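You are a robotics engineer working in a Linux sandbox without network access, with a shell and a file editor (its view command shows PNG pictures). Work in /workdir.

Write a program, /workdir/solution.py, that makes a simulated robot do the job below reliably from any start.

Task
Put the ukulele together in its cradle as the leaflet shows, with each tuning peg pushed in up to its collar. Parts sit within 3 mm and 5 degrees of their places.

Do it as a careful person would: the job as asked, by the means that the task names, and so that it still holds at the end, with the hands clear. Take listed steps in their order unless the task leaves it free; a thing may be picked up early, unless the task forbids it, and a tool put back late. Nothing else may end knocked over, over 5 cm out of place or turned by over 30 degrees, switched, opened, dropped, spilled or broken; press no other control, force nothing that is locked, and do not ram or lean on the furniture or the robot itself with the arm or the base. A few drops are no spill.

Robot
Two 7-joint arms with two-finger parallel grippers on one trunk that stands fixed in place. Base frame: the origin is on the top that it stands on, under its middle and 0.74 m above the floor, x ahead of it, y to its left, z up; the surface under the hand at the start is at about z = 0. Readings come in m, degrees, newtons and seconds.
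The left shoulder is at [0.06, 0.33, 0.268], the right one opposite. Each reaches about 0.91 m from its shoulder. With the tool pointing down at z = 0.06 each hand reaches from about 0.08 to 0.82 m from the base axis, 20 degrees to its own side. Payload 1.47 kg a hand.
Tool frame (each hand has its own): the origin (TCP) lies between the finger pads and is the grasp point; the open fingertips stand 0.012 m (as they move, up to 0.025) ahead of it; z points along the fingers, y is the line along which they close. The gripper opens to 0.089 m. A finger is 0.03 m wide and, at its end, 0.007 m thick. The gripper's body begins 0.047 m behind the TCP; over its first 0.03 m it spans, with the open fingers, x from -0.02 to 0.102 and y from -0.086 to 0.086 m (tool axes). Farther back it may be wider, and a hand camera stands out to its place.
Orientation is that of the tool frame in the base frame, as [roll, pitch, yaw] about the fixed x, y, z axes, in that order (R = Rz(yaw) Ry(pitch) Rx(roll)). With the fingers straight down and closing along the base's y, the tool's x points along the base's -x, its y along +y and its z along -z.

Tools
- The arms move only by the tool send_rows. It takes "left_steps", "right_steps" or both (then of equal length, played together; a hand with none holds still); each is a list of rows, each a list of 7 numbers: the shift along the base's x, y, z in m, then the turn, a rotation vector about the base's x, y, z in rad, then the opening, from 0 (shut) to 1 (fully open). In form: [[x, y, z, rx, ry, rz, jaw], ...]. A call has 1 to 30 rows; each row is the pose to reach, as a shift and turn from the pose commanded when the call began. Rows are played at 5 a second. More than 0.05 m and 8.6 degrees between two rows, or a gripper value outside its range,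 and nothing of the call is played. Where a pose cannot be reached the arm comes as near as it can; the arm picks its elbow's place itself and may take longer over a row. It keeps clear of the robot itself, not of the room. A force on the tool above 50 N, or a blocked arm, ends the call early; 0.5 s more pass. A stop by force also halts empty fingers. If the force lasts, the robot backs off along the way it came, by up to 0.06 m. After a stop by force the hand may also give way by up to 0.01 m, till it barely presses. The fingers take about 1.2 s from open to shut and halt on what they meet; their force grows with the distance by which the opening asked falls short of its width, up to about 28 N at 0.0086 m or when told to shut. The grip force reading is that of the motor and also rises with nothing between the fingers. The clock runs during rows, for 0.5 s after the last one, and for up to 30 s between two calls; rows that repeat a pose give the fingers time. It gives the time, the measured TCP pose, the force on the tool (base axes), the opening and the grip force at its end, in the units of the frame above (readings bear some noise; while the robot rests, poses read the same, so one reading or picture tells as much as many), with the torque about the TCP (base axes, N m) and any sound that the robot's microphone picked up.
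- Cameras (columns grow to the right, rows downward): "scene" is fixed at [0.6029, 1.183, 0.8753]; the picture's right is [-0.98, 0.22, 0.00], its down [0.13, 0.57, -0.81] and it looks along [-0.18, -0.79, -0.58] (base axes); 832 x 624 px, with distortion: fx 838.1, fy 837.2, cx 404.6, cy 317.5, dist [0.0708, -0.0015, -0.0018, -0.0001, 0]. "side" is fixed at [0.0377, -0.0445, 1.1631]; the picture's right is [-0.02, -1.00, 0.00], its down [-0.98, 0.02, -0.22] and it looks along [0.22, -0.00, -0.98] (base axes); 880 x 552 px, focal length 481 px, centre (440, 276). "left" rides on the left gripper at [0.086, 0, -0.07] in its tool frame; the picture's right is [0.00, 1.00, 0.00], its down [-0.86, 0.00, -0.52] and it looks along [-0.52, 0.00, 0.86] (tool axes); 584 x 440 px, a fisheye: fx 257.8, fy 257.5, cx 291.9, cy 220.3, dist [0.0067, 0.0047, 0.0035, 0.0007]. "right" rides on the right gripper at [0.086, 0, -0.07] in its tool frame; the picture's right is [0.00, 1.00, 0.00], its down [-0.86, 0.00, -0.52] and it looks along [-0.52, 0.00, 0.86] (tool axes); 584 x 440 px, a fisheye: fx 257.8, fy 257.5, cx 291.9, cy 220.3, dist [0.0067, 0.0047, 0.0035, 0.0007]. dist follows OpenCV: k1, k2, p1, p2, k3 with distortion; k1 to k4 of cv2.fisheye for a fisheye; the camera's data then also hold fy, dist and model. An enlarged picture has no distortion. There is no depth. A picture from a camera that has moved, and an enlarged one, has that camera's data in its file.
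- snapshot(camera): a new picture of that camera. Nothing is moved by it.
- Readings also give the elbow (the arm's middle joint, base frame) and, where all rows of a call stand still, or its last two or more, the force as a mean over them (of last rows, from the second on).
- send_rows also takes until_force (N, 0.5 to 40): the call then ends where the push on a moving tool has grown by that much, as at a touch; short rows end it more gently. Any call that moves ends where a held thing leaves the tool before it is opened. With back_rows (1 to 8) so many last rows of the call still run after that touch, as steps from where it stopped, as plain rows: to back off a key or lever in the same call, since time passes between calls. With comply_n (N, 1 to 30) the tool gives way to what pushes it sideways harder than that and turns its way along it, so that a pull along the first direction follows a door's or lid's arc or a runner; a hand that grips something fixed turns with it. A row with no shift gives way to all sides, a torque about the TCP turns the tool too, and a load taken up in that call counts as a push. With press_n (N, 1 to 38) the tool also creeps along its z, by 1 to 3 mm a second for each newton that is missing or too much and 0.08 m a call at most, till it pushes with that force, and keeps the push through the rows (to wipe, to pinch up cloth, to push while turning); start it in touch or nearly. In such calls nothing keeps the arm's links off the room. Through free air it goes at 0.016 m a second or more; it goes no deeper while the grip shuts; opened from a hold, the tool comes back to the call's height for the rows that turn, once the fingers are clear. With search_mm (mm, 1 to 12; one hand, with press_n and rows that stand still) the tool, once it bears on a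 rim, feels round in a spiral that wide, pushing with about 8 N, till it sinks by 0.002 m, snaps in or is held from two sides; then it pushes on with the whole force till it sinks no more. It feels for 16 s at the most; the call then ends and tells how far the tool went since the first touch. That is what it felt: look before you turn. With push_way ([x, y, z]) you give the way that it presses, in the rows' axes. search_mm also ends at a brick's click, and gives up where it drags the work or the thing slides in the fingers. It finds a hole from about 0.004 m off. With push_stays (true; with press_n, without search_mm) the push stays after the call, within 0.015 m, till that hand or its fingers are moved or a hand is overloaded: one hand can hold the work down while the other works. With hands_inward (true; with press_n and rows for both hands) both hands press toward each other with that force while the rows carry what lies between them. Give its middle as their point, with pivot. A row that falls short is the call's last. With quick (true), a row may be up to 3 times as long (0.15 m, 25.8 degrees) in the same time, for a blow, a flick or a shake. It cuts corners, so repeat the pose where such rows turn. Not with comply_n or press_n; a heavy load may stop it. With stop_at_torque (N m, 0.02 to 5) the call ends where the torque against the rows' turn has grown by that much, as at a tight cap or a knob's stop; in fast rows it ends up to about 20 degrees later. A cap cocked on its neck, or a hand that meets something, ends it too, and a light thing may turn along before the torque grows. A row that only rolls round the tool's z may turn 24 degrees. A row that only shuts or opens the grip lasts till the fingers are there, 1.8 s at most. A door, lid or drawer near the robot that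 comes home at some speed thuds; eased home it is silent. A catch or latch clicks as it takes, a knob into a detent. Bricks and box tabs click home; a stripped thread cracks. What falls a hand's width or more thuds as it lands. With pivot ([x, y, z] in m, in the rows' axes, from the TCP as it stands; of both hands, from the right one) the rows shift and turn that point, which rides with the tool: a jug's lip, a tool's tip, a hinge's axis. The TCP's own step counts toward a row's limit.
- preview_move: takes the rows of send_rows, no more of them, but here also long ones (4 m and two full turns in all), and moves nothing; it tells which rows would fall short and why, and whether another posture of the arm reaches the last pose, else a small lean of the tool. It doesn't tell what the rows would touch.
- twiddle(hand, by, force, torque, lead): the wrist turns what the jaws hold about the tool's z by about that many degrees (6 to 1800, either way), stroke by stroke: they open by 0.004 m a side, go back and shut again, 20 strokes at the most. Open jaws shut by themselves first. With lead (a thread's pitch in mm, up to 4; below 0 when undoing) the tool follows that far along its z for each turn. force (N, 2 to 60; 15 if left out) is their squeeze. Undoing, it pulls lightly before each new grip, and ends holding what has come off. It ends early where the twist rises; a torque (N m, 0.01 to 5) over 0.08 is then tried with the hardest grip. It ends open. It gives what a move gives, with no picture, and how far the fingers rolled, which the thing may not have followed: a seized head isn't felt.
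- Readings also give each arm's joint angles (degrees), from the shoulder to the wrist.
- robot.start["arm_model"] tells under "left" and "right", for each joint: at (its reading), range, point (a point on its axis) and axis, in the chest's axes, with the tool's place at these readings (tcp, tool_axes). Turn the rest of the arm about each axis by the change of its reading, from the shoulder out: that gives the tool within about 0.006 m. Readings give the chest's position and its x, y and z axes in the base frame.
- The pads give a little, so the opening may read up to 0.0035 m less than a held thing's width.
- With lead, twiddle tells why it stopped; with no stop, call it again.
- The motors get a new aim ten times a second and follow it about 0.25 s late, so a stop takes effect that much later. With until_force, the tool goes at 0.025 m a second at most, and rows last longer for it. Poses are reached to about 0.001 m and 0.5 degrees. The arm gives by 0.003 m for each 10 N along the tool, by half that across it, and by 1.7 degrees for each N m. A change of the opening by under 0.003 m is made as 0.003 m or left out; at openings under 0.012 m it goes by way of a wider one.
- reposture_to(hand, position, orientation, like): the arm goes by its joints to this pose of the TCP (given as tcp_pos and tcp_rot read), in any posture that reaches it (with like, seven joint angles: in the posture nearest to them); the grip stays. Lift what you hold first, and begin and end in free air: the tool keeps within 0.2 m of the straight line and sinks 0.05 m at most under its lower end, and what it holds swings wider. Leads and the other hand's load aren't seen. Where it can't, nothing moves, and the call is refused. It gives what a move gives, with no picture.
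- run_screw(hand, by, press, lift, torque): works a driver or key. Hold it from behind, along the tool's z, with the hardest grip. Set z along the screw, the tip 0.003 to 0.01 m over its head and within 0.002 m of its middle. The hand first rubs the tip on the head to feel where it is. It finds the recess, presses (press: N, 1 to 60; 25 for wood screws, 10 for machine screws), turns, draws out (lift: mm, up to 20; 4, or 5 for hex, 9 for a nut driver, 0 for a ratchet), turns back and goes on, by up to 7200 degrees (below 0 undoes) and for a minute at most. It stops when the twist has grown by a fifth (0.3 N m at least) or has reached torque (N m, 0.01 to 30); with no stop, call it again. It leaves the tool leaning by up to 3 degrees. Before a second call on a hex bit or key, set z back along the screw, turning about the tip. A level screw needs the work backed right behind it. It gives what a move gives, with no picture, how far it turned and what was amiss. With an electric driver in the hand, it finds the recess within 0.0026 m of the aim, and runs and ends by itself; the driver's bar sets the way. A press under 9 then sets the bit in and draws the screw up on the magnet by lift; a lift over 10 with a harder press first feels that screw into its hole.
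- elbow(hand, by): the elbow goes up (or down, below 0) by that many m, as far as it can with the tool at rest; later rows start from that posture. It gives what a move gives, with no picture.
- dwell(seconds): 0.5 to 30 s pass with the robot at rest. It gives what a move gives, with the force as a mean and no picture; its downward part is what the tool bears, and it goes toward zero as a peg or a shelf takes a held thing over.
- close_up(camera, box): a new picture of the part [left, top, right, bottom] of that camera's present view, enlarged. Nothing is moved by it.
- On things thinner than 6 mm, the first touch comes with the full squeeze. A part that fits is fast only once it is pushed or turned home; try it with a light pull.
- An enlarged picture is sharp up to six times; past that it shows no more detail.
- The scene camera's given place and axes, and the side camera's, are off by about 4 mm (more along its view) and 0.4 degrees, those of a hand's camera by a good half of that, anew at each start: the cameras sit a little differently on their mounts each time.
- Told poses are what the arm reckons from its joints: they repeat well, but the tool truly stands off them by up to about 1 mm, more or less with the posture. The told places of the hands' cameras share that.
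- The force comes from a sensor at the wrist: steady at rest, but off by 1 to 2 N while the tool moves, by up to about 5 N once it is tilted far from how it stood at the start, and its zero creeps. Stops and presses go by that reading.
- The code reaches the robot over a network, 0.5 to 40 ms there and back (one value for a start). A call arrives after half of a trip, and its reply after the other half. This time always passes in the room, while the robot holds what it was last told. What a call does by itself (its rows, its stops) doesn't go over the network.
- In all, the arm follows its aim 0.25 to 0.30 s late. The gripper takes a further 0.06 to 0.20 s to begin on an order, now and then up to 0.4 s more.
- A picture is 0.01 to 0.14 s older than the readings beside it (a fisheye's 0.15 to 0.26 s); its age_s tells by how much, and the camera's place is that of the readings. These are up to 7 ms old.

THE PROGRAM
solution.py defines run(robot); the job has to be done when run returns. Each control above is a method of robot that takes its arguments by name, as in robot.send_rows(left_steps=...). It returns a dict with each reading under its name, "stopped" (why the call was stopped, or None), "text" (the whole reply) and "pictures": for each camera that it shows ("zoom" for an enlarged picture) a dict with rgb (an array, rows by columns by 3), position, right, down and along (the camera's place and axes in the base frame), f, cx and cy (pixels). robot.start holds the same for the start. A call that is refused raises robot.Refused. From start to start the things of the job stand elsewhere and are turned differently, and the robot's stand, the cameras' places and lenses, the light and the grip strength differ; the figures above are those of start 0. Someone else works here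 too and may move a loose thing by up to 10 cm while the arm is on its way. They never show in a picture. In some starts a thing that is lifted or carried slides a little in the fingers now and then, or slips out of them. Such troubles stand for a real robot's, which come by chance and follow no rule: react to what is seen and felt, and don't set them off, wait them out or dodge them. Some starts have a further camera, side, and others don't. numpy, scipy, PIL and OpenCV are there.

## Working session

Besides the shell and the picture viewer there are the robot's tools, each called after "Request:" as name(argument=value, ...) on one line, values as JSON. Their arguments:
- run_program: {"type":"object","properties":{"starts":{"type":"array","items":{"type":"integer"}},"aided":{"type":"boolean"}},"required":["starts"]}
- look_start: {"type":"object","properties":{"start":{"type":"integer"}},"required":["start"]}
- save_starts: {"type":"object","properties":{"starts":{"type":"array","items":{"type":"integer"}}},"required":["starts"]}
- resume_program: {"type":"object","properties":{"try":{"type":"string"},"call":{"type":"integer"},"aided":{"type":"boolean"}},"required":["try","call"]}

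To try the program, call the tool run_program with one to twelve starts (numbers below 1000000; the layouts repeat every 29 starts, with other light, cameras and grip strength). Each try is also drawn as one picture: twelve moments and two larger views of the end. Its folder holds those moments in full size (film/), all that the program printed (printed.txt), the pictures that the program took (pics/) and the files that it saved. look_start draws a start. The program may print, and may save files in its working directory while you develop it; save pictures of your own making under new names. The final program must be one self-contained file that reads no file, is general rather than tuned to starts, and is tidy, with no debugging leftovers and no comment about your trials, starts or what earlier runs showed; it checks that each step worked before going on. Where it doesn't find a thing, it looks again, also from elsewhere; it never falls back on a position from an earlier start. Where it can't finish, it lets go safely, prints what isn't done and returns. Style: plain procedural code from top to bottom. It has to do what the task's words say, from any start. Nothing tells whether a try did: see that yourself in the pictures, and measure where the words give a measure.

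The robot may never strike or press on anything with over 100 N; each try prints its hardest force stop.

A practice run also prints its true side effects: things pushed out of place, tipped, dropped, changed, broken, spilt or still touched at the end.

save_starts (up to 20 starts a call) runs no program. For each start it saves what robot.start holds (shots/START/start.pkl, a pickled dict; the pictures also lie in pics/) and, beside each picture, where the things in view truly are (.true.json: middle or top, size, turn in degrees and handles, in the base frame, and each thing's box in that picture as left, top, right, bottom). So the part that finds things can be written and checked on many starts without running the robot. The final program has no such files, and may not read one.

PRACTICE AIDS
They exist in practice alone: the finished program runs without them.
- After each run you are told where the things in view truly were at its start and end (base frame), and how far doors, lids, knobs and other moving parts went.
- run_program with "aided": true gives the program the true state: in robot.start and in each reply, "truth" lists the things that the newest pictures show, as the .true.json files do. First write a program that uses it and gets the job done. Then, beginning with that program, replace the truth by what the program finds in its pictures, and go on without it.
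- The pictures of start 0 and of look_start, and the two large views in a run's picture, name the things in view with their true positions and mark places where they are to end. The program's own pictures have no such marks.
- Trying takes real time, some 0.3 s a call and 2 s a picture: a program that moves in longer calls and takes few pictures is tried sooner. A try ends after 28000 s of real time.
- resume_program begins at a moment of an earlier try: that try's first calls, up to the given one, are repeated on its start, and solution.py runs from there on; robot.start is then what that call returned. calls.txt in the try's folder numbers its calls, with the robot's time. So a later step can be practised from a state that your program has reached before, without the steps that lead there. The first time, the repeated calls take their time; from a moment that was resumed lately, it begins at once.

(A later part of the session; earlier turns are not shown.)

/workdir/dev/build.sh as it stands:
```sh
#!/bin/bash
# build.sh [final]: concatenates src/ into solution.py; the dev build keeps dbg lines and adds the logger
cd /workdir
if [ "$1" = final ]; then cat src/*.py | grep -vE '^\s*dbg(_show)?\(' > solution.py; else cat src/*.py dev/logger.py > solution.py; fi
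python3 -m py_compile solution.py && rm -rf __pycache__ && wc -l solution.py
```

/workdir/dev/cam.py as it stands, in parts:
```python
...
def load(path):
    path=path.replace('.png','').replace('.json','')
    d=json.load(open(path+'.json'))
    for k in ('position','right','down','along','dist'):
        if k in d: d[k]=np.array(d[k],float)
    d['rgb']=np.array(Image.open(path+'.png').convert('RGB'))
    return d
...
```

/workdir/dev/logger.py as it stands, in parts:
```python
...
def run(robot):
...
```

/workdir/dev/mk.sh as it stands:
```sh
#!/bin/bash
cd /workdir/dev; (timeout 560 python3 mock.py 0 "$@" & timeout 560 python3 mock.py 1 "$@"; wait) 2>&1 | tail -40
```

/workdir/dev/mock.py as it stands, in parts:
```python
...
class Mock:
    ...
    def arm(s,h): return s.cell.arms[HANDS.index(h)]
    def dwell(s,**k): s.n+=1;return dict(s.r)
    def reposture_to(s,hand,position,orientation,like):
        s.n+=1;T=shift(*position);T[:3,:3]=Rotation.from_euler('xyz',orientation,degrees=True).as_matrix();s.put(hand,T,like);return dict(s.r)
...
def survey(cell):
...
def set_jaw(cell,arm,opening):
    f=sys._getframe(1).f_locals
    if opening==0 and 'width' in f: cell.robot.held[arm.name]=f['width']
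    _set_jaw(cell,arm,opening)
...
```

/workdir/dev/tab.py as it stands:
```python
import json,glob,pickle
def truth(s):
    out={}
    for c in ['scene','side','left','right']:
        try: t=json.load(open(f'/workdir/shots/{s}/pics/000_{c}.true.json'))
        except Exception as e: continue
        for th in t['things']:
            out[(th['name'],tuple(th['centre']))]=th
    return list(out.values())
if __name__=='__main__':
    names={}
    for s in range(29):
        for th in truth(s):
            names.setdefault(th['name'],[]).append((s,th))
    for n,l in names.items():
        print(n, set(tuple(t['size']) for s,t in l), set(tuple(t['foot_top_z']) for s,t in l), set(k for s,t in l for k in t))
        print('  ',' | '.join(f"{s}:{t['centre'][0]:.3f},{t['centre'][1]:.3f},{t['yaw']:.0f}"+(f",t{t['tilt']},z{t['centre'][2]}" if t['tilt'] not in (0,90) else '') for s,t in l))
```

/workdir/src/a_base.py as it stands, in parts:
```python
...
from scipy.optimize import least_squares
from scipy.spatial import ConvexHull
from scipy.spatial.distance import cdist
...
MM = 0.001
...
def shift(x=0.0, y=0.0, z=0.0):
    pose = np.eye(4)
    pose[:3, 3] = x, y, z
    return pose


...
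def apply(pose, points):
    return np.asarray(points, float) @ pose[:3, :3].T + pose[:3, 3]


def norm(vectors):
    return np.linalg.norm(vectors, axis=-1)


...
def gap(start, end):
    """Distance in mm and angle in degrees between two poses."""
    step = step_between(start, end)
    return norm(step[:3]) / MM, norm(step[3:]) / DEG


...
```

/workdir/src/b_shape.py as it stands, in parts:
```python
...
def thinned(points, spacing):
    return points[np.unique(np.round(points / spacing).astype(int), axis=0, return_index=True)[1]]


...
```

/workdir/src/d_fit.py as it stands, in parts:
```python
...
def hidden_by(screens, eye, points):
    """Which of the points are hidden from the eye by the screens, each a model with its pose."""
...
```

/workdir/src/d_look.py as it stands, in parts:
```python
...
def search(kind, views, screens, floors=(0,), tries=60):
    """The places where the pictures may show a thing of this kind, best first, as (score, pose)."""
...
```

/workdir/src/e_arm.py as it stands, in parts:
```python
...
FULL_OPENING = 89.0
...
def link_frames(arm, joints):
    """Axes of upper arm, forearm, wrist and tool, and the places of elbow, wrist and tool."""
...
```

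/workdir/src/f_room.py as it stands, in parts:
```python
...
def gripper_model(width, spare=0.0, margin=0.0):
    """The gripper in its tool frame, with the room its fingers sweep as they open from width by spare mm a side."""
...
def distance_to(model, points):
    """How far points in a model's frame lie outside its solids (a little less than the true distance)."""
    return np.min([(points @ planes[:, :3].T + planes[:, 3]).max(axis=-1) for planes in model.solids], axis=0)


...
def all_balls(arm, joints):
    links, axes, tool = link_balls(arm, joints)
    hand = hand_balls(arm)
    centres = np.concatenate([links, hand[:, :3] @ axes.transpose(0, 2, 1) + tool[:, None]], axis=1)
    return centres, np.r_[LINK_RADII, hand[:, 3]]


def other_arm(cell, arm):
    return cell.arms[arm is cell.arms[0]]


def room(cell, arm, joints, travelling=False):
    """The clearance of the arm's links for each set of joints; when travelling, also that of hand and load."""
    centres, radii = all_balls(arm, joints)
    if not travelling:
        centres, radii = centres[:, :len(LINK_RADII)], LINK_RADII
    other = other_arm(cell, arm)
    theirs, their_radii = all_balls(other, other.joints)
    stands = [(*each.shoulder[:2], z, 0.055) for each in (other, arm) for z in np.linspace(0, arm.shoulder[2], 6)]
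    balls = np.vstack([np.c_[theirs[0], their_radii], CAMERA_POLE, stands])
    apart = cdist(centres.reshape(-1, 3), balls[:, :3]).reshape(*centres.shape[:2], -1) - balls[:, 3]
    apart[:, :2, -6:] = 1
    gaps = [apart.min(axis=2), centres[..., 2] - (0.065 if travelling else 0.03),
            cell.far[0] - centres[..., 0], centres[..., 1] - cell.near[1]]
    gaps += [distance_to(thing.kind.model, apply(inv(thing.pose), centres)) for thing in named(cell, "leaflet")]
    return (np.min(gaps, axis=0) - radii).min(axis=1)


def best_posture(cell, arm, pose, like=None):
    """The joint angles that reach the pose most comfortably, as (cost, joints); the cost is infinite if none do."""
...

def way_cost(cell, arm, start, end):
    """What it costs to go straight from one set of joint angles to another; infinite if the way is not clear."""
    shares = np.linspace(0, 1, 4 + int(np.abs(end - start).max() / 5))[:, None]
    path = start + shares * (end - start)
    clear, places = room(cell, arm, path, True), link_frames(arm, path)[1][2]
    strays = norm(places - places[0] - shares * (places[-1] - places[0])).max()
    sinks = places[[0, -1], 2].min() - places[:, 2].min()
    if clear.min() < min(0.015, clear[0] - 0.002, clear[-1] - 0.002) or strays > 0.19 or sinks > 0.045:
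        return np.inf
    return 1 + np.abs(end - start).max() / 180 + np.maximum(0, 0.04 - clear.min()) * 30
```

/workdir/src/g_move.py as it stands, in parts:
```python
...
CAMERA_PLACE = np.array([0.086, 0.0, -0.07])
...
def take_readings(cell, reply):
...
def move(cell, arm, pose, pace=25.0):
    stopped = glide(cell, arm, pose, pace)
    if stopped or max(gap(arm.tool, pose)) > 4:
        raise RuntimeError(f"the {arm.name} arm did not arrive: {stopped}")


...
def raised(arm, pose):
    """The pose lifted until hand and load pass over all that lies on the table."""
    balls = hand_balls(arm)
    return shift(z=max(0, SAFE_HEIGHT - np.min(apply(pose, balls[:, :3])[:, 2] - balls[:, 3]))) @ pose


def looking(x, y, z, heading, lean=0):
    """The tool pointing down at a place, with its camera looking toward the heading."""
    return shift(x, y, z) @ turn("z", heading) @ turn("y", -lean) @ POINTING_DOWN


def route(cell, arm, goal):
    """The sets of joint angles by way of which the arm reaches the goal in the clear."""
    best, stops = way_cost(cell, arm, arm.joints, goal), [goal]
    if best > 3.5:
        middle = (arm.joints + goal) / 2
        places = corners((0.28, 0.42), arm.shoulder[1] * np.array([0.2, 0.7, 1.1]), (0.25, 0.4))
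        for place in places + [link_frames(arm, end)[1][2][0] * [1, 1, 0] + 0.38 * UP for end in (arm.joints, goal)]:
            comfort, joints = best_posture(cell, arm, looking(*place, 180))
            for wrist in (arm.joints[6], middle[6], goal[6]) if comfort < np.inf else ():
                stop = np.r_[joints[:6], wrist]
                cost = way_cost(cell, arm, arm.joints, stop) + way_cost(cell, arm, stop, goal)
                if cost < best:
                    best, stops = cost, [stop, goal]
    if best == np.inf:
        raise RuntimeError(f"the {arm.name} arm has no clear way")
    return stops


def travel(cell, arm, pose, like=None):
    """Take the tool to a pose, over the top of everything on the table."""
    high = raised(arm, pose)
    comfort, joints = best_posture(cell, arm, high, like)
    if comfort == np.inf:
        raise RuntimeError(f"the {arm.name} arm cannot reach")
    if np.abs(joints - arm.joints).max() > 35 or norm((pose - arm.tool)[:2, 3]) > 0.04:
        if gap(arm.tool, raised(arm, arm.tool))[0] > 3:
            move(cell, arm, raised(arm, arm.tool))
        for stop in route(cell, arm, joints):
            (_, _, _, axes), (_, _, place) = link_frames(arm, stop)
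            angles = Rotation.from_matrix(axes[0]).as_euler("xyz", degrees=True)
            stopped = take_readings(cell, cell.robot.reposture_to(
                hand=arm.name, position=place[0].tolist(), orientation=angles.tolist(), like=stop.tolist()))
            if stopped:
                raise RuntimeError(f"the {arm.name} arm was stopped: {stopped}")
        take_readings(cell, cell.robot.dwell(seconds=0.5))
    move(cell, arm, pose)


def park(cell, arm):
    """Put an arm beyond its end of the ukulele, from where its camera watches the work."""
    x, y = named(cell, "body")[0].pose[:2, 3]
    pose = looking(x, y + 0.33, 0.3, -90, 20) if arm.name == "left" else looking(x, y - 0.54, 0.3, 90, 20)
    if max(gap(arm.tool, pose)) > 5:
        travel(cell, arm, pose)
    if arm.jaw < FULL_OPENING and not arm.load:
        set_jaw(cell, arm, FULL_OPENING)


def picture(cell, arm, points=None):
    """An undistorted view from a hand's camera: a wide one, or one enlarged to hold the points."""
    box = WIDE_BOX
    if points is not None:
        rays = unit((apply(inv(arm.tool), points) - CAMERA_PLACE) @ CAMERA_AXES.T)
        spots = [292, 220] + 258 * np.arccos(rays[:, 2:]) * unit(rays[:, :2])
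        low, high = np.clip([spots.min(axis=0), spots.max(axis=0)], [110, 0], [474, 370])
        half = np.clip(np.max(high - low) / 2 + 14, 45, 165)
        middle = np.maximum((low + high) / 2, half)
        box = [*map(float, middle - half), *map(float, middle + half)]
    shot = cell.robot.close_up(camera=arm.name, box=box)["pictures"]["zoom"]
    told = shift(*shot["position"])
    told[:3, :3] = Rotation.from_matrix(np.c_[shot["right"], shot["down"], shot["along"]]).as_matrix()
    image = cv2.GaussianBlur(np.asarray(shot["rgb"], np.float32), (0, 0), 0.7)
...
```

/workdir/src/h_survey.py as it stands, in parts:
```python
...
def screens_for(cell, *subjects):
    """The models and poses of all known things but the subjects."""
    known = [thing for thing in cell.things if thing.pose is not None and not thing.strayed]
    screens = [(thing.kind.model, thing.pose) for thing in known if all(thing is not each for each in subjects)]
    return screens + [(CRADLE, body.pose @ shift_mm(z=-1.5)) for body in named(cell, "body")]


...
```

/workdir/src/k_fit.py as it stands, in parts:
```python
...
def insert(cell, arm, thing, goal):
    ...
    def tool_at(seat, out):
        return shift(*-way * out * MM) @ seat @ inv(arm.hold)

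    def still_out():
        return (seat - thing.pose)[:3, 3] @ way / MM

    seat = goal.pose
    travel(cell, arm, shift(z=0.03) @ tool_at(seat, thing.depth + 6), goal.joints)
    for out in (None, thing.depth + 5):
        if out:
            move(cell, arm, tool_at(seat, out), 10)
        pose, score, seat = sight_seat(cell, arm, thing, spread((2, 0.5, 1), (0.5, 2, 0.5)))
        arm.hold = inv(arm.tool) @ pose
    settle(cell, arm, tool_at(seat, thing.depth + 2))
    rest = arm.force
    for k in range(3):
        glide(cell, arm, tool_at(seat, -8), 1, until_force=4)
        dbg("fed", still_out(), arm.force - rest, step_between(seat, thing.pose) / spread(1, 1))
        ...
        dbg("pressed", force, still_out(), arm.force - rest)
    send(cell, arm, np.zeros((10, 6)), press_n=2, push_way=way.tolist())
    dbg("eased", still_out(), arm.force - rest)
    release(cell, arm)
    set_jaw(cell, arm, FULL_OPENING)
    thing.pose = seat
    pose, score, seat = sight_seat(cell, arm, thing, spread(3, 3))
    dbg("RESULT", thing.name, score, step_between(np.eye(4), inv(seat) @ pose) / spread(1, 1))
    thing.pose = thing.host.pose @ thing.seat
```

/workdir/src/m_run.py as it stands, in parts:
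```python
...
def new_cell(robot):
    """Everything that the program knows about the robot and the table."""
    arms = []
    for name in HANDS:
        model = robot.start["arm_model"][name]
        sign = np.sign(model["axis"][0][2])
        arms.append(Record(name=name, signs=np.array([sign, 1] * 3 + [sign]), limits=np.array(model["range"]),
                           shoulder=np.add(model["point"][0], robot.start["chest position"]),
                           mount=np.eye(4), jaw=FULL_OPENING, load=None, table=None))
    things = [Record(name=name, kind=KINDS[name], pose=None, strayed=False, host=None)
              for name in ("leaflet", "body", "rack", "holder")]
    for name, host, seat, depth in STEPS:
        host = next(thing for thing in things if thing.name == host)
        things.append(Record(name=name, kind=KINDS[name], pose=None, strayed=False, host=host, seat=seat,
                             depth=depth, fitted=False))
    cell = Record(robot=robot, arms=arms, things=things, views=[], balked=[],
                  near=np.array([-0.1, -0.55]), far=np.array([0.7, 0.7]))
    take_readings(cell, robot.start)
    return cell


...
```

View /workdir/start0/pics/000_side.png

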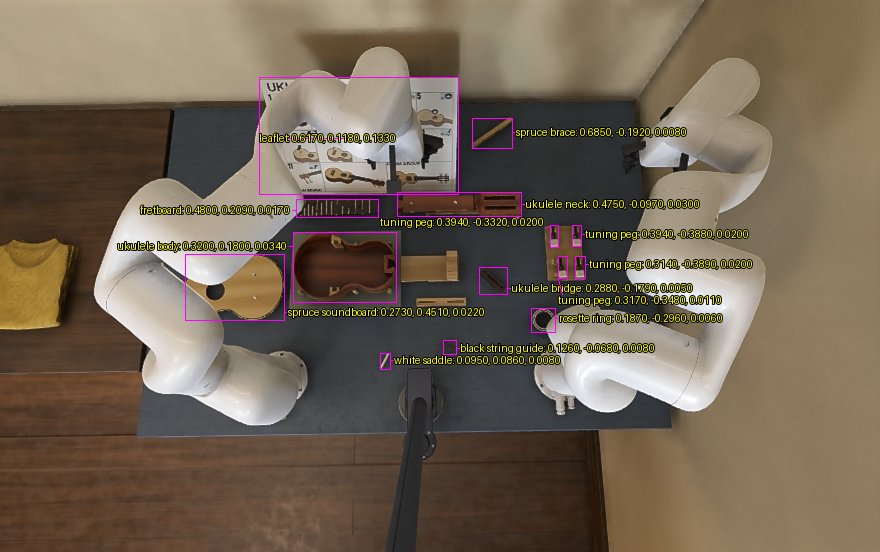

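View /workdir/start0/pics/000_scene.png

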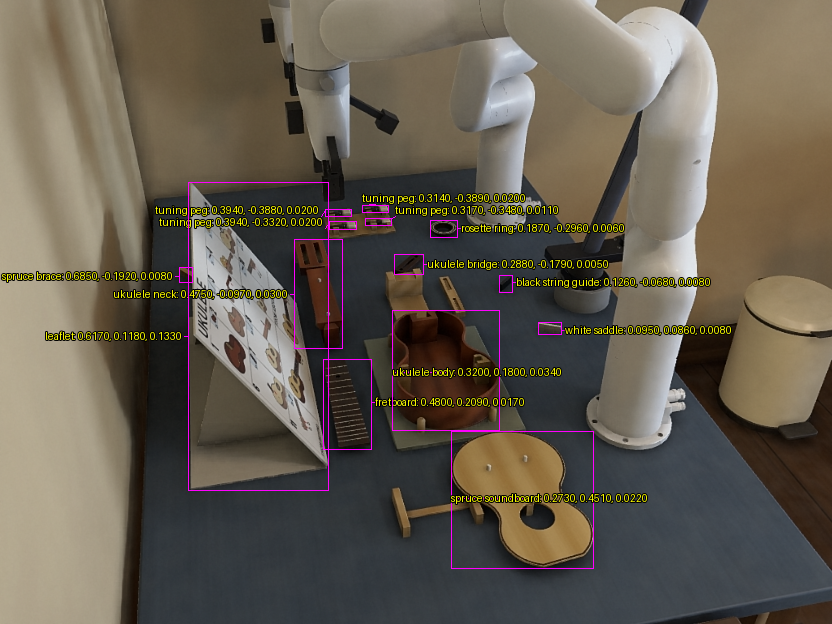

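```bash
cd /workdir && dev/build.sh && cat dev/t7.py dev/d7.py && cd dev && timeout 500 python3 -c "
import sys; sys.argv=['mock.py','0','14','-v']
import cProfile,pstats
exec(open('mock.py').read().replace(\"if __name__=='__main__':\",'if 0:'))
LAY=14
cProfile.run('run(Mock(LAY))','/tmp/prof')
pstats.Stats('/tmp/prof').sort_stats('cumtime').print_stats(25)
" 2>&1 | grep -vE '^(settled|fed|pressed|eased|RESULT|grasped)' | cut -c1-200
```

```text
1508 solution.py
from live import *
STARTS=(29,30,35,37,38,39,41,43,45,47,49,54)
NAMES={'spruce brace':'brace','ukulele neck':'neck','spruce soundboard':'soundboard','rosette ring':'rosette','ukulele bridge':'bridge','fretboard':'fretboard','white saddle':'saddle','black string guide':'string guide','tuning peg':'peg','ukulele body':'body','leaflet':'leaflet'}
def Tof(c):
    T=np.eye(4);R=np.stack([c['right'],c['down'],c['along']],1);T[:3,:3]=Rotation.from_matrix(R).as_matrix();T[:3,3]=c['position'];return T
def mk(c,X=np.eye(4)):
    im=cv2.GaussianBlur(c['rgb'].astype(np.float32),(0,0),0.7)
    v=Record(told=Tof(c),pose=Tof(c)@X,f=c['f'],centre=np.array([c['cx']-.5,c['cy']-.5]),image=im,grain=4.0,screens=[],fields={},open=np.ones(im.shape[:2],np.float32),hand=c['hand'],tag=c['tag'],i=c['i'])
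    if c['tag'] in ('wide','calib'): v.table=table_tint(im)
    return v
def data(s):
    L,P=pics(7,s);tr=L[0][2]['truth'];T={}
    for t in tr: T.setdefault(NAMES[t['name']],[]).append(t)
    b=T['body'][0]['centre'];T['rack']=[dict(centre=[b[0]+.035,b[1]-.54,.011],tilt=0)]
    return [mk(c) for c in P],T
if __name__=='__main__':
  import time
  for s in STARTS[int(sys.argv[1])::2]:
    V,T=data(s);W=[v for v in V if v.tag=='wide'];out=[];t0=time.time()
    for n,k in KINDS.items():
        C=sorted([c for v in W for lie in k.lies for c in sightings(k,lie,v)],key=lambda c:-c[0])
        d=np.array([[norm(apply(p,k.middle)[:2]-t['centre'][:2]) for t in T[n]] for m,p in C]);M=np.array([m for m,p in C]);lim=.008+k.size*.08
        good=min(M[d[:,j]<lim].max(initial=0) for j in range(d.shape[1]));bad=M[d.min(1)>lim]
        out.append(f"{n[:5]} {good:.2f}/{bad.max(initial=0):.2f}"+(f"#{(bad>good).sum()}" if (bad>good).any() else ''))
    print(s,int(time.time()-t0),' '.join(out),flush=True)
import sys;sys.path.insert(0,'/workdir/dev')
from cam import *
def rundir(n,s): return '/workdir/runs/%03d_start%d'%(n,s)
def pics(n,s):
    d=rundir(n,s);L=pickle.load(open(d+'/log.pkl','rb'));out=[]
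    F=sorted(glob.glob(d+'/pics/*_zoom.png'),key=lambda f:int(f.split('/')[-1].split('_')[0]))
    I=[i for i,(name,kw,r) in enumerate(L) if name=='close_up' and 'refused' not in r]
    assert len(F)==len(I),(len(F),len(I))
    for i,f in zip(I,F):
        kw=L[i][1];c=load(f);c.update(hand=kw['camera'],tag=kw.get('tag'),i=i,box=kw['box'])
        c['read']=[x[2] for x in L[:i+1] if 'left_tcp_pos' in x[2]][-1];out.append(c)
    return L,out
plan brace left True 3.97 1.06 10 4.5 [0.0, 0.0, 12.8][180.0, 0.0, 180.0] [78.0, 16.0, 3.0, 136.0, -2.0, 29.0, -48.0]
plan brace left True 3.77 1.06 10 4.5 [0.0, 0.0, 12.8][180.0, 0.0, 180.0] [78.0, 16.0, 3.0, 136.0, -2.0, 29.0, -48.0]
plan neck left True 1.65 0.46 40.09 4.5 [85.0, 0.0, 13.84][180.0, 0.0, 180.0] [42.0, 29.0, -0.0, 106.0, 0.0, 45.0, 132.0]
plan neck left True 1.25 0.46 40.09 4.5 [85.0, 0.0, 13.84][180.0, 0.0, 180.0] [42.0, 29.0, -0.0, 106.0, 0.0, 45.0, 132.0]
plan soundboard left True 4.01 0.0 62.2 4.5 [-51.65, 0.0, 20.33][180.0, 0.0, -0.0] [9.0, 1.0, -38.0, 153.0, 2.0, 26.0, 108.0]
plan soundboard left True 3.61 0.0 62.2 4.5 [-51.65, 0.0, 20.33][180.0, 0.0, -0.0] [9.0, 1.0, -38.0, 153.0, 2.0, 26.0, 108.0]
plan rosette right False 6.2 0.0 57.8 4.5 [0.0, 0.0, 17.24][180.0, 0.0, -0.0] [-37.0, -11.0, 45.0, 166.0, -160.0, -23.0, 52.0]
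TROUBLE the right arm has no clear way
plan rosette right True 6.37 1.06 57.8 4.5 [0.0, 0.0, 18.74][180.0, 0.0, -0.0] [-37.0, -11.0, 45.0, 166.0, -160.0, -23.0, 52.0]
TROUBLE the right arm has no clear way
plan rosette right True 6.37 1.06 57.8 4.5 [0.0, 0.0, 18.74][180.0, 0.0, -0.0] [-37.0, -11.0, 45.0, 166.0, -160.0, -23.0, 52.0]
TROUBLE the right arm has no clear way
plan bridge right True 4.48 2.21 72 4.5 [0.0, 0.0, 11.14][180.0, 0.0, 90.0] [24.0, 7.0, -1.0, 151.0, 0.0, 22.0, 12.0]
plan bridge right True 4.08 2.21 72 4.5 [0.0, 0.0, 11.14][180.0, 0.0, 90.0] [24.0, 7.0, -1.0, 151.0, 0.0, 22.0, 12.0]
plan saddle right True 3.58 2.14 4 4.5 [0.0, 0.0, 18.5][180.0, 0.0, 180.0] [67.0, 16.0, 4.0, 132.0, -2.0, 32.0, -128.0]
plan saddle right True 3.18 2.14 4 4.5 [0.0, 0.0, 18.5][180.0, 0.0, 180.0] [67.0, 16.0, 4.0, 132.0, -2.0, 32.0, -128.0]
plan string guide right True 5.54 2.13 6 4.5 [-0.0, 0.0, -34.62][0.0, 0.0, 180.0] [62.0, 5.0, 11.0, 151.0, -3.0, 23.0, 108.0]
plan string guide right True 5.14 2.13 6 4.5 [-0.0, 0.0, -34.62][0.0, 0.0, 180.0] [62.0, 5.0, 11.0, 151.0, -3.0, 23.0, 108.0]
plan fretboard right True 3.44 1.36 40.7 4.5 [0.0, 0.0, 20.4][180.0, 0.0, 180.0] [50.0, 56.0, 4.0, 64.0, -4.0, 60.0, -36.0]
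plan fretboard right True 3.04 1.36 40.7 4.5 [0.0, 0.0, 20.4][180.0, 0.0, 180.0] [50.0, 56.0, 4.0, 64.0, -4.0, 60.0, -36.0]
plan peg right True 5.51 0.25 21 4.5 [-19.28, -0.0, 20.14][180.0, 15.0, -0.0] [1.0, -9.0, -2.0, 162.0, -1.0, 42.0, 0.0]
plan peg right True 5.11 0.25 21 4.5 [-19.28, -0.0, 20.14][180.0, 15.0, -0.0] [1.0, -9.0, -2.0, 162.0, -1.0, 42.0, 0.0]
plan peg right True 4.37 0.0 21 4.5 [-19.5, 0.0, 20.93][180.0, 0.0, -0.0] [2.0, -6.0, -2.0, 160.0, -1.0, 25.0, 0.0]
plan peg right True 4.37 0.0 21 4.5 [-19.5, 0.0, 20.93][180.0, 0.0, -0.0] [2.0, -6.0, -2.0, 160.0, -1.0, 25.0, 0.0]
plan peg right True 4.4 0.0 21 4.5 [-19.5, 0.0, 20.93][180.0, 0.0, 180.0] [-11.0, -21.0, -4.0, 175.0, -3.0, 26.0, 168.0]
plan peg right True 4.4 0.0 21 4.5 [-19.5, 0.0, 20.93][180.0, 0.0, 180.0] [-11.0, -21.0, -4.0, 175.0, -3.0, 26.0, 168.0]
plan peg right True 7.51 3.27 21 4.5 [-34.5, 0.0, 20.93][180.0, 0.0, 180.0] [23.0, 21.0, -38.0, 133.0, -157.0, -33.0, -32.0]
TROUBLE the right arm has no clear way
plan peg right True 7.51 3.27 21 4.5 [-34.5, 0.0, 20.93][180.0, 0.0, 180.0] [23.0, 21.0, -38.0, 133.0, -157.0, -33.0, -32.0]
TROUBLE the right arm has no clear way
plan peg right True 7.51 3.27 21 4.5 [-34.5, 0.0, 20.93][180.0, 0.0, 180.0] [23.0, 21.0, -38.0, 133.0, -157.0, -33.0, -32.0]
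TROUBLE the right arm has no clear way
Thu Dec 31 10:03:44 2026    /tmp/prof

         25577896 function calls (25535706 primitive calls) in 113.670 seconds

   Ordered by: cumulative time
   List reduced from 356 to 25 due to restriction <25>

   ncalls  tottime  percall  cumtime  percall filename:lineno(function)
        1    0.000    0.000  113.670  113.670 {built-in method builtins.exec}
        1    0.000    0.000  113.670  113.670 <string>:1(<module>)
        1    0.001    0.001  113.668  113.668 /workdir/src/m_run.py:38(run)
       16    0.000    0.000  113.232    7.077 /workdir/src/j_pick.py:137(pick_up)
       26    0.027    0.001  111.815    4.301 /workdir/src/j_pick.py:124(choose_grip)
       27    1.344    0.050  111.408    4.126 /workdir/src/i_plan.py:84(plan_grip)
    85182    0.718    0.000   74.349    0.001 /workdir/src/i_plan.py:51(crowding)
    71123   12.318    0.000   66.140    0.001 /workdir/src/f_room.py:27(distance_to)
84503/42343    0.112    0.000   56.618    0.001 {built-in method builtins.min}
   119229    0.149    0.000   56.511    0.000 /workdir/src/i_plan.py:100(<genexpr>)
   886700   55.613    0.000   55.613    0.000 {method 'reduce' of 'numpy.ufunc' objects}
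   397645    0.245    0.000   52.934    0.000 {method 'max' of 'numpy.ndarray' objects}
    21004    2.815    0.000   34.654    0.002 /workdir/src/i_plan.py:116(onward)
   454804    3.452    0.000   19.692    0.000 /workdir/src/i_plan.py:73(comfort)
     8014    0.446    0.000   13.588    0.002 /workdir/src/f_room.py:82(best_posture)
     7687    0.917    0.000    9.216    0.001 /workdir/src/f_room.py:65(room)
  1049533    2.206    0.000    7.377    0.000 /workdir/src/i_plan.py:69(tilt_of)
     8268    1.238    0.000    4.594    0.001 /workdir/src/e_arm.py:29(postures)
       47    0.003    0.000    4.072    0.087 /workdir/src/f_room.py:13(gripper_model)
    15374    0.295    0.000    4.072    0.000 /workdir/src/f_room.py:54(all_balls)
   442732    3.678    0.000    3.799    0.000 /workdir/src/a_base.py:54(apply)
       47    0.504    0.011    3.619    0.077 /workdir/src/b_shape.py:63(model_of)
```

```bash
cd /workdir && python3 - <<'E'
import re
p='src/f_room.py';s=open(p).read()
s=s.replace('''    return np.min([(points @ planes[:, :3].T + planes[:, 3]).max(axis=-1) for planes in model.solids], axis=0)''',
'''    listed = points.reshape(-1, 3).T
    distances = [(planes[:, :3] @ listed + planes[:, 3:]).max(axis=0) for planes in model.solids]
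    return np.min(distances, axis=0).reshape(points.shape[:-1])''')
open(p,'w').write(s)
E
cd dev && cat > k1.py <<'E'
import sys; sys.argv=['mock.py','0','14','-v']
exec(open('mock.py').read().replace("if __name__=='__main__':",'if 0:'))
LAY=14
cell=new_cell(Mock(LAY));survey(cell)
L,R=cell.arms
print(R.limits.tolist(),L.limits.tolist())
park(cell,L);park(cell,R)
print(R.joints.round())
tool=looking(.19,-.29,.03,0)
for hd in range(0,360,60):
    tool=raised(R,looking(.19,-.29,.03,hd))
    c,j=best_posture(cell,R,tool)
    if j is None: continue
    shares=np.linspace(0,1,12)[:,None];path=R.joints+shares*(j-R.joints)
    pl=link_frames(R,path)[1][2]
    print(hd,round(c,1),j.round(),(room(cell,R,path,True)*1e3).round(),norm(pl - pl[0] - shares * (pl[-1] - pl[0])).max().round(2),(pl[:,2]).min().round(2))
E
python3 k1.py
```

```text
[[-175.0, 175.0], [-116.0, 118.0], [-175.0, 175.0], [-3.0, 181.0], [-175.0, 175.0], [-95.0, 178.0], [-175.0, 175.0]] [[-175.0, 175.0], [-116.0, 118.0], [-175.0, 175.0], [-3.0, 181.0], [-175.0, 175.0], [-95.0, 178.0], [-175.0, 175.0]]
[-147. -100.   32.  125.   45.  161.  -24.]
0 3.6 [ 67. -37. -31. 163. 157. -53.  56.] [ 73. 103. 114.  24. -20.  47.  56.  56.  77.  75.  43. -25.] 0.47 0.13
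60 3.6 [ 67. -37. -31. 163. 157. -53.  -4.] [ 73. 106. 114.  24. -20.  47.  45.  26.  67.  75.  43.   5.] 0.47 0.13
120 3.6 [ 67. -37. -31. 163. 157. -53. -64.] [ 73. 109. 114.  24. -20.  47.  60.  25.  51.  75.  43.  -7.] 0.47 0.13
180 3.6 [  67.  -37.  -31.  163.  157.  -53. -124.] [ 73. 114. 114.  24. -20.  47.  65.  56.  78.  75.  43.  32.] 0.47 0.13
240 3.6 [ -31.  -36.   30.  163. -158.  -52.  100.] [ 73.  69.  59.  33.  -4. -60. -95. -62.   4.  73.  56.  17.] 0.47 0.13
300 3.6 [ 67. -37. -31. 163. 157. -53. 116.] [ 73. 100. 114.  24. -20.  47.  65.  48.  87.  75.  43.  -7.] 0.47 0.13
```

```bash
cd /workdir && python3 - <<'E'
import re
def sub(p,a,b):
    s=open(p).read();assert s.count(a)==1,(p,a,s.count(a));open(p,'w').write(s.replace(a,b))
def fn(p,name,new):
    s=open(p).read();m=re.search(r'^def %s\(.*?(?=^\n\n|\Z)'%name,s,re.S|re.M);assert m,name
    open(p,'w').write(s[:m.start()]+new.strip('\n')+'\n'+s[m.end():])
open('dev/ed.py','w').write('''import re,glob
def sub(a,b):
    P=[p for p in glob.glob('/workdir/src/*.py') if a in open(p).read()];assert len(P)==1,(a,P)
    s=open(P[0]).read();assert s.count(a)==1,(a,s.count(a));open(P[0],'w').write(s.replace(a,b))
def fn(name,new):
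    """replace (or with new='' delete) a top-level function"""
    for p in glob.glob('/workdir/src/*.py'):
        s=open(p).read();m=re.search(r'^def %s\\(.*?(^\\n\\n|\\Z)'%name,s,re.S|re.M)
        if m:
            open(p,'w').write(s[:m.start()]+(new.strip('\\n')+'\\n'+m.group(1) if new else '')+s[m.end():]);return
    raise KeyError(name)
''')
E
cd dev && python3 - <<'E'
from ed import *
sub('from scipy.spatial import ConvexHull','from scipy.sparse.csgraph import shortest_path\nfrom scipy.spatial import ConvexHull')
sub('''when travelling, also that of hand and load."""''','''when travelling, also that of hand and load.

    Plans count on the other arm being parked; a travelling arm has to pass it where it is.
    """''')
sub('all_balls(other, other.joints)','all_balls(other, other.joints if travelling else other.parked)')
fn('way_cost','''
def way_cost(cell, arm, start, end):
    """What it costs to go straight from one set of joint angles to another; infinite if the way is not clear."""
    clear = room(cell, arm, np.linspace(start, end, 4 + int(np.abs(end - start).max() / 5)), True)
    if clear.min() < min(0.015, clear[0] - 0.003, clear[-1] - 0.003):
        return np.inf
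    return 1 + np.abs(end - start).max() / 180 + 60 * max(0, min(0.04, clear[0], clear[-1]) - clear.min())
''')
fn('route','''
def route(cell, arm, goal):
    """The sets of joint angles by way of which the arm reaches the goal in the clear."""
    if way_cost(cell, arm, arm.joints, goal) < 3:
        return [goal]
    chance = np.random.default_rng(0)
    for count in (12, 50):
        ends = np.where(chance.random((4 * count, 7)) < chance.random((4 * count, 1)), arm.joints, goal)
        stops = ends + (arm.parked - ends) * np.clip(chance.uniform(-0.5, 1.3, ends.shape), 0, 1)
        stops = [arm.joints, goal, *stops[room(cell, arm, stops, True) > 0.035][:count]]
        costs = np.zeros((len(stops), len(stops)))
        for i, j in itertools.combinations(range(len(stops)), 2):
            costs[i, j] = way_cost(cell, arm, stops[i], stops[j])
        following = shortest_path(costs, directed=False, indices=1, return_predecessors=True)[1]
        way = [following[0]]
        while way[-1] > 1:
            way.append(following[way[-1]])
        if way[-1] == 1:
            return [stops[i] for i in way]
    raise RuntimeError(f"the {arm.name} arm has no clear way")


def swing(cell, arm, goal):
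    """Go straight to a set of joint angles, in legs that are short enough for reposture_to."""
    (_, _, _, axes), (_, _, places) = link_frames(arm, np.linspace(arm.joints, goal, 20))
    strays = norm(places - np.linspace(places[0], places[-1], 20)).max()
    if strays > 0.15 or places[[0, -1], 2].min() - places[:, 2].min() > 0.035:
        swing(cell, arm, (arm.joints + goal) / 2)
        return swing(cell, arm, goal)
    angles = Rotation.from_matrix(axes[-1]).as_euler("xyz", degrees=True)
    stopped = take_readings(cell, cell.robot.reposture_to(
        hand=arm.name, position=places[-1].tolist(), orientation=angles.tolist(), like=goal.tolist()))
    if stopped:
        raise RuntimeError(f"the {arm.name} arm was stopped: {stopped}")


def fly(cell, arm, goal):
    """Go to a set of joint angles, over the top of everything on the table."""
    if gap(arm.tool, raised(arm, arm.tool))[0] > 3:
        move(cell, arm, raised(arm, arm.tool))
    for stop in route(cell, arm, goal):
        swing(cell, arm, stop)
    take_readings(cell, cell.robot.dwell(seconds=0.5))
''')
fn('travel','''
def travel(cell, arm, pose, like=None):
    """Take the tool to a pose, coming from above."""
    comfort, joints = best_posture(cell, arm, raised(arm, pose), like)
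    if comfort == np.inf:
        raise RuntimeError(f"the {arm.name} arm cannot reach")
    if np.abs(joints - arm.joints).max() > 35 or norm((pose - arm.tool)[:2, 3]) > 0.04:
        fly(cell, arm, joints)
    move(cell, arm, pose)
''')
fn('park','''
def park(cell, arm):
    """Raise an arm out of the other's way."""
    if np.abs(arm.joints - arm.parked).max() > 5:
        fly(cell, arm, arm.parked)
    if arm.jaw < FULL_OPENING and not arm.load:
        set_jaw(cell, arm, FULL_OPENING)


def watch(cell, arm, points):
    """Put a free hand where its camera sees the points across the other hand's line of sight; tells if it could."""
    worker, middle, options = other_arm(cell, arm), points.mean(axis=0), []
    screens = [(gripper_model(round(worker.opening), 0, 2), worker.tool), *screens_for(cell, worker.load)]
    for heading, distance, height in itertools.product(range(0, 360, 20), (0.16, 0.22, 0.28), (0.14, 0.22)):
        pose = looking(*middle[:2], height, heading) @ shift(distance)
        cost, joints = best_posture(cell, arm, pose)
        if cost < 3 and room(cell, arm, joints, True)[0] > 0.04:
            hidden = hidden_by(screens, apply(pose, CAMERA_PLACE), points).mean()
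            options.append((cost / 2 + 4 * (hidden + distance + height) + abs(pose[:3, 0] @ worker.tool[:3, 0] + 0.3), joints))
    if options:
        fly(cell, arm, min(options, key=lambda option: option[0])[1])
    return bool(options)
''')
sub('mount=np.eye(4), jaw=FULL_OPENING','parked=np.array([0, -22, 0, 110, 0, 92, 0.0]), mount=np.eye(4), jaw=FULL_OPENING')
sub('''    for out in (None, thing.depth + 5):
''','''    watch(cell, other_arm(cell, arm), apply(shift(*-way * (thing.depth + 5) * MM) @ seat, thinned(thing.kind.model.point, 0.006)))
    for out in (None, thing.depth + 5):
''')
E
cat > k1.py <<'E'
import sys; sys.argv=['mock.py','0','14','-v']
exec(open('mock.py').read().replace("if __name__=='__main__':",'if 0:'))
LAY=14
cell=new_cell(Mock(LAY));survey(cell)
L,R=cell.arms
for a in cell.arms:
    print(best_posture(cell,a,looking(.3,a.shoulder[1],.5,0))[1].round(), np.round(link_frames(a,a.parked)[1],2).tolist(), link_frames(a,a.parked)[0][3].round(2).tolist())
E
python3 k1.py; ./mk.sh 14 0
```

```text
[-48. -40.  21. 100.  15. 117. 156.] [[[-0.0, 0.33, 0.56]], [[0.34, 0.33, 0.65]], [[0.41, 0.33, 0.4]]] [[[1.0, 0.0, 0.0], [0.0, -1.0, 0.0], [0.0, 0.0, -1.0]]]
[-48. -40.  21. 100.  15. 117. 156.] [[[-0.0, -0.33, 0.56]], [[0.34, -0.33, 0.65]], [[0.41, -0.33, 0.4]]] [[[1.0, 0.0, 0.0], [0.0, -1.0, 0.0], [0.0, 0.0, -1.0]]]
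14 63s 348 bra:l4 nec:l2 nec:l1 sou:l4 ros:l4 bri:r5 bri:r4 sad:r4 sad:r3 str:l5 str:l4 fre:r3 peg:l1 peg:l2 peg:r5 <TROUBLE the left arm has no clear way> peg:r5 <TROUBLE the left arm has no clear way> peg:r5 <TROUBLE the left arm has no clear way> peg:r*F6 <TROUBLE the left arm has no clear way> peg:r*F6 <TROUBLE the left arm has no clear way> peg:r*F6 <TROUBLE the left arm has no clear way>
0 82s 357 <plan brace> <TROUBLE there is no grip on the brace> <plan brace> <TROUBLE there is no grip on the brace> <plan brace> <TROUBLE there is no grip on the brace> nec:l2 nec:l1 sou:r2 ros:l5 ros:l4 bri:l13 sad:r4 str:l4 fre:r3 peg:r*F6 peg:r*F5 peg:r3 peg:l3 peg:l2 peg:r5 <TROUBLE the left arm has no clear way> peg:r5 <TROUBLE the left arm has no clear way> peg:r5 <TROUBLE the left arm has no clear way> peg:r4 <TROUBLE t
```

```bash
cd /workdir/dev && python3 - <<'E'
from ed import *
sub('''    thing.pose = thing.host.pose @ thing.seat

''','''    thing.pose = thing.host.pose @ thing.seat
    park(cell, other_arm(cell, arm))

''')
E
./mk.sh 14 2 3 4; ./build.sh
```

```text
14 36s 423 bra:l4 nec:l2 nec:l1 sou:l4 ros:l4 bri:r5 bri:r4 sad:r4 sad:r3 str:l5 str:l4 fre:r3 peg:l1 peg:l2 peg:r5 peg:r4 peg:r7
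2 57s 403 bra:r3 bra:r2 nec:l2 nec:l1 sou:l4 ros:l5 bri:l4 sad:r6 <TROUBLE the right arm did not arrive: mock: falls short> sad:r6 <TROUBLE the right arm did not arrive: mock: falls short> sad:r6 <TROUBLE the right arm did not arrive: mock: falls short> str:r4 fre:r3 peg:l1 peg:l2 peg:r5 peg:r4 peg:r6
3 43s 449 bra:r2 nec:l2 nec:l1 sou:l3 ros:r6 bri:r3 bri:r2 sad:l5 str:l4 fre:r3 peg:l*F6 peg:l2 <TROUBLE the left arm did not arrive: mock: falls short> peg:l2 <TROUBLE the left arm did not arrive: mock: falls short> peg:r*F5 peg:r*F4 peg:r4 peg:r3 peg:r4
4 32s 409 bra:r3 nec:l2 nec:l1 sou:l4 ros:l4 bri:r3 <TROUBLE the right arm did not arrive: mock: falls short> bri:r3 <TROUBLE the right arm did not arrive: mock: falls short> bri:r3 <TROUBLE the right arm did not arrive: mock: falls short> sad:l8 sad:l7 str:l4 str:l3 fre:r3 peg:l1 peg:l2 peg:r5 peg:r4
1541 solution.py
```

Request:
run_program(starts=[43,31,33], aided=true)

```text
start 43: the program ran to its end; ended at 231 s after 140 calls; force stops 0; side effects: uk neck is still touched; picture: runs/010_start43/film.png
truly, at the start (base frame, m): spruce brace middle [0.13, -0.103, 0.008], turned -40.0 degrees; ukulele neck middle [0.475, -0.097, 0.03], turned -90.0 degrees; spruce soundboard middle [0.327, 0.538, 0.017], turned 139.0 degrees; rosette ring middle [0.195, -0.287, 0.006], turned 117.0 degrees; ukulele bridge middle [0.394, -0.187, 0.005], turned -169.0 degrees; fretboard middle [0.48, 0.209, 0.017], turned -90.0 degrees; white saddle middle [0.206, 0.102, 0.012], turned -69.0 degrees; black string guide middle [0.16, 0.019, 0.008], turned 58.0 degrees; tuning peg middle [0.314, -0.332, 0.02], turned -90.0 degrees; tuning peg middle [0.394, -0.332, 0.02], turned -90.0 degrees; tuning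 peg middle [0.314, -0.388, 0.02], turned -90.0 degrees; tuning peg middle [0.386, -0.372, 0.011], turned -91.0 degrees; leaflet middle [0.65, -0.016, 0.133], turned -94.0 degrees; ukulele body middle [0.32, 0.18, 0.034], turned -90.0 degrees
truly, at the end (base frame, m): spruce brace middle [0.319, 0.2, 0.052], turned -90.0 degrees; ukulele neck middle [0.321, -0.072, 0.106], turned -89.0 degrees; spruce soundboard middle [0.327, 0.538, 0.017], turned 139.0 degrees; rosette ring middle [0.195, -0.287, 0.006], turned 117.0 degrees; ukulele bridge middle [0.394, -0.187, 0.005], turned -169.0 degrees; fretboard middle [0.48, 0.209, 0.017], turned -90.0 degrees; white saddle middle [0.206, 0.102, 0.012], turned -69.0 degrees; black string guide middle [0.16, 0.019, 0.008], turned 58.0 degrees; tuning peg middle [0.314, -0.332, 0.02], turned -90.0 degrees; tuning peg middle [0.394, -0.332, 0.02], turned -90.0 degrees; tuning peg middle [0.314, -0.388, 0.02], turned -90.0 degrees; tuning peg middle [0.386, -0.372, 0.011], turned -91.0 degrees; leaflet middle [0.65, -0.016, 0.133], turned -94.0 degrees; ukulele body middle [0.319, 0.18, 0.034], turned -90.0 degrees

start 31: the program ran to its end; ended at 143 s after 80 calls; force stops 0; side effects: uk brace is still touched; picture: runs/010_start31/film.png
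truly, at the start (base frame, m): spruce brace middle [0.138, 0.059, 0.008], turned -173.0 degrees; ukulele neck middle [0.475, -0.097, 0.03], turned -90.0 degrees; spruce soundboard middle [0.369, 0.477, 0.022], turned 123.0 degrees; rosette ring middle [0.344, -0.238, 0.006], turned 64.0 degrees; ukulele bridge middle [0.176, -0.231, 0.005], turned -136.0 degrees; fretboard middle [0.48, 0.209, 0.017], turned -90.0 degrees; white saddle middle [0.346, -0.022, 0.016], turned 89.0 degrees; black string guide middle [0.153, 0.177, 0.008], turned 1.0 degrees; tuning peg middle [0.314, -0.332, 0.02], turned -90.0 degrees; tuning peg middle [0.394, -0.332, 0.02], turned -90.0 degrees; tuning peg middle [0.314, -0.388, 0.02], turned -90.0 degrees; tuning peg middle [0.386, -0.374, 0.015], turned -89.0 degrees; ukulele body middle [0.32, 0.18, 0.034], turned -90.0 degrees; leaflet middle [0.66, -0.032, 0.133], turned -89.0 degrees
truly, at the end (base frame, m): spruce brace middle [0.138, 0.059, 0.127], turned -173.0 degrees; ukulele neck middle [0.475, -0.097, 0.03], turned -90.0 degrees; spruce soundboard middle [0.369, 0.477, 0.022], turned 123.0 degrees; rosette ring middle [0.344, -0.238, 0.006], turned 64.0 degrees; ukulele bridge middle [0.176, -0.231, 0.005], turned -136.0 degrees; fretboard middle [0.48, 0.209, 0.017], turned -90.0 degrees; white saddle middle [0.346, -0.022, 0.016], turned 89.0 degrees; black string guide middle [0.153, 0.177, 0.008], turned 1.0 degrees; tuning peg middle [0.314, -0.332, 0.02], turned -90.0 degrees; tuning peg middle [0.394, -0.332, 0.02], turned -90.0 degrees; tuning peg middle [0.314, -0.388, 0.02], turned -90.0 degrees; tuning peg middle [0.386, -0.374, 0.015], turned -89.0 degrees; ukulele body middle [0.32, 0.18, 0.034],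 turned -90.0 degrees

start 33: the program ran to its end; ended at 240 s after 144 calls; force stops 0; side effects: uk neck is still touched; picture: runs/010_start33/film.png
truly, at the start (base frame, m): spruce brace middle [0.33, -0.467, 0.008], turned 104.0 degrees; ukulele neck middle [0.475, -0.097, 0.03], turned -90.0 degrees; spruce soundboard middle [0.406, 0.456, 0.022], turned -12.0 degrees; rosette ring middle [0.26, -0.173, 0.006], turned -168.0 degrees; ukulele bridge middle [0.133, 0.093, 0.005], turned 141.0 degrees; fretboard middle [0.48, 0.209, 0.017], turned -90.0 degrees; white saddle middle [0.06, -0.216, 0.008], turned -144.0 degrees; black string guide middle [0.124, -0.112, 0.008], turned -35.0 degrees; tuning peg middle [0.314, -0.332, 0.02], turned -90.0 degrees; tuning peg middle [0.394, -0.332, 0.02], turned -90.0 degrees; tuning peg middle [0.314, -0.388, 0.02], turned -90.0 degrees; tuning peg middle [0.394, -0.388, 0.02], turned -90.0 degrees; leaflet middle [0.635, 0.081, 0.133], turned -87.0 degrees; ukulele body middle [0.32, 0.18, 0.034], turned -90.0 degrees
truly, at the end (base frame, m): spruce brace middle [0.319, 0.201, 0.052], turned -90.0 degrees; ukulele neck middle [0.321, -0.074, 0.116], turned -89.0 degrees; spruce soundboard middle [0.406, 0.456, 0.022], turned -12.0 degrees; rosette ring middle [0.26, -0.173, 0.006], turned -168.0 degrees; ukulele bridge middle [0.133, 0.093, 0.005], turned 141.0 degrees; fretboard middle [0.48, 0.209, 0.017], turned -90.0 degrees; white saddle middle [0.06, -0.216, 0.008], turned -144.0 degrees; black string guide middle [0.124, -0.112, 0.008], turned -35.0 degrees; tuning peg middle [0.314, -0.332, 0.02], turned -90.0 degrees; tuning peg middle [0.394, -0.332, 0.02], turned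 -90.0 degrees; tuning peg middle [0.314, -0.388, 0.02], turned -90.0 degrees; tuning peg middle [0.394, -0.388, 0.02], turned -90.0 degrees; ukulele body middle [0.319, 0.181, 0.034], turned -90.0 degrees; leaflet middle [0.635, 0.081, 0.133], turned -87.0 degrees
```

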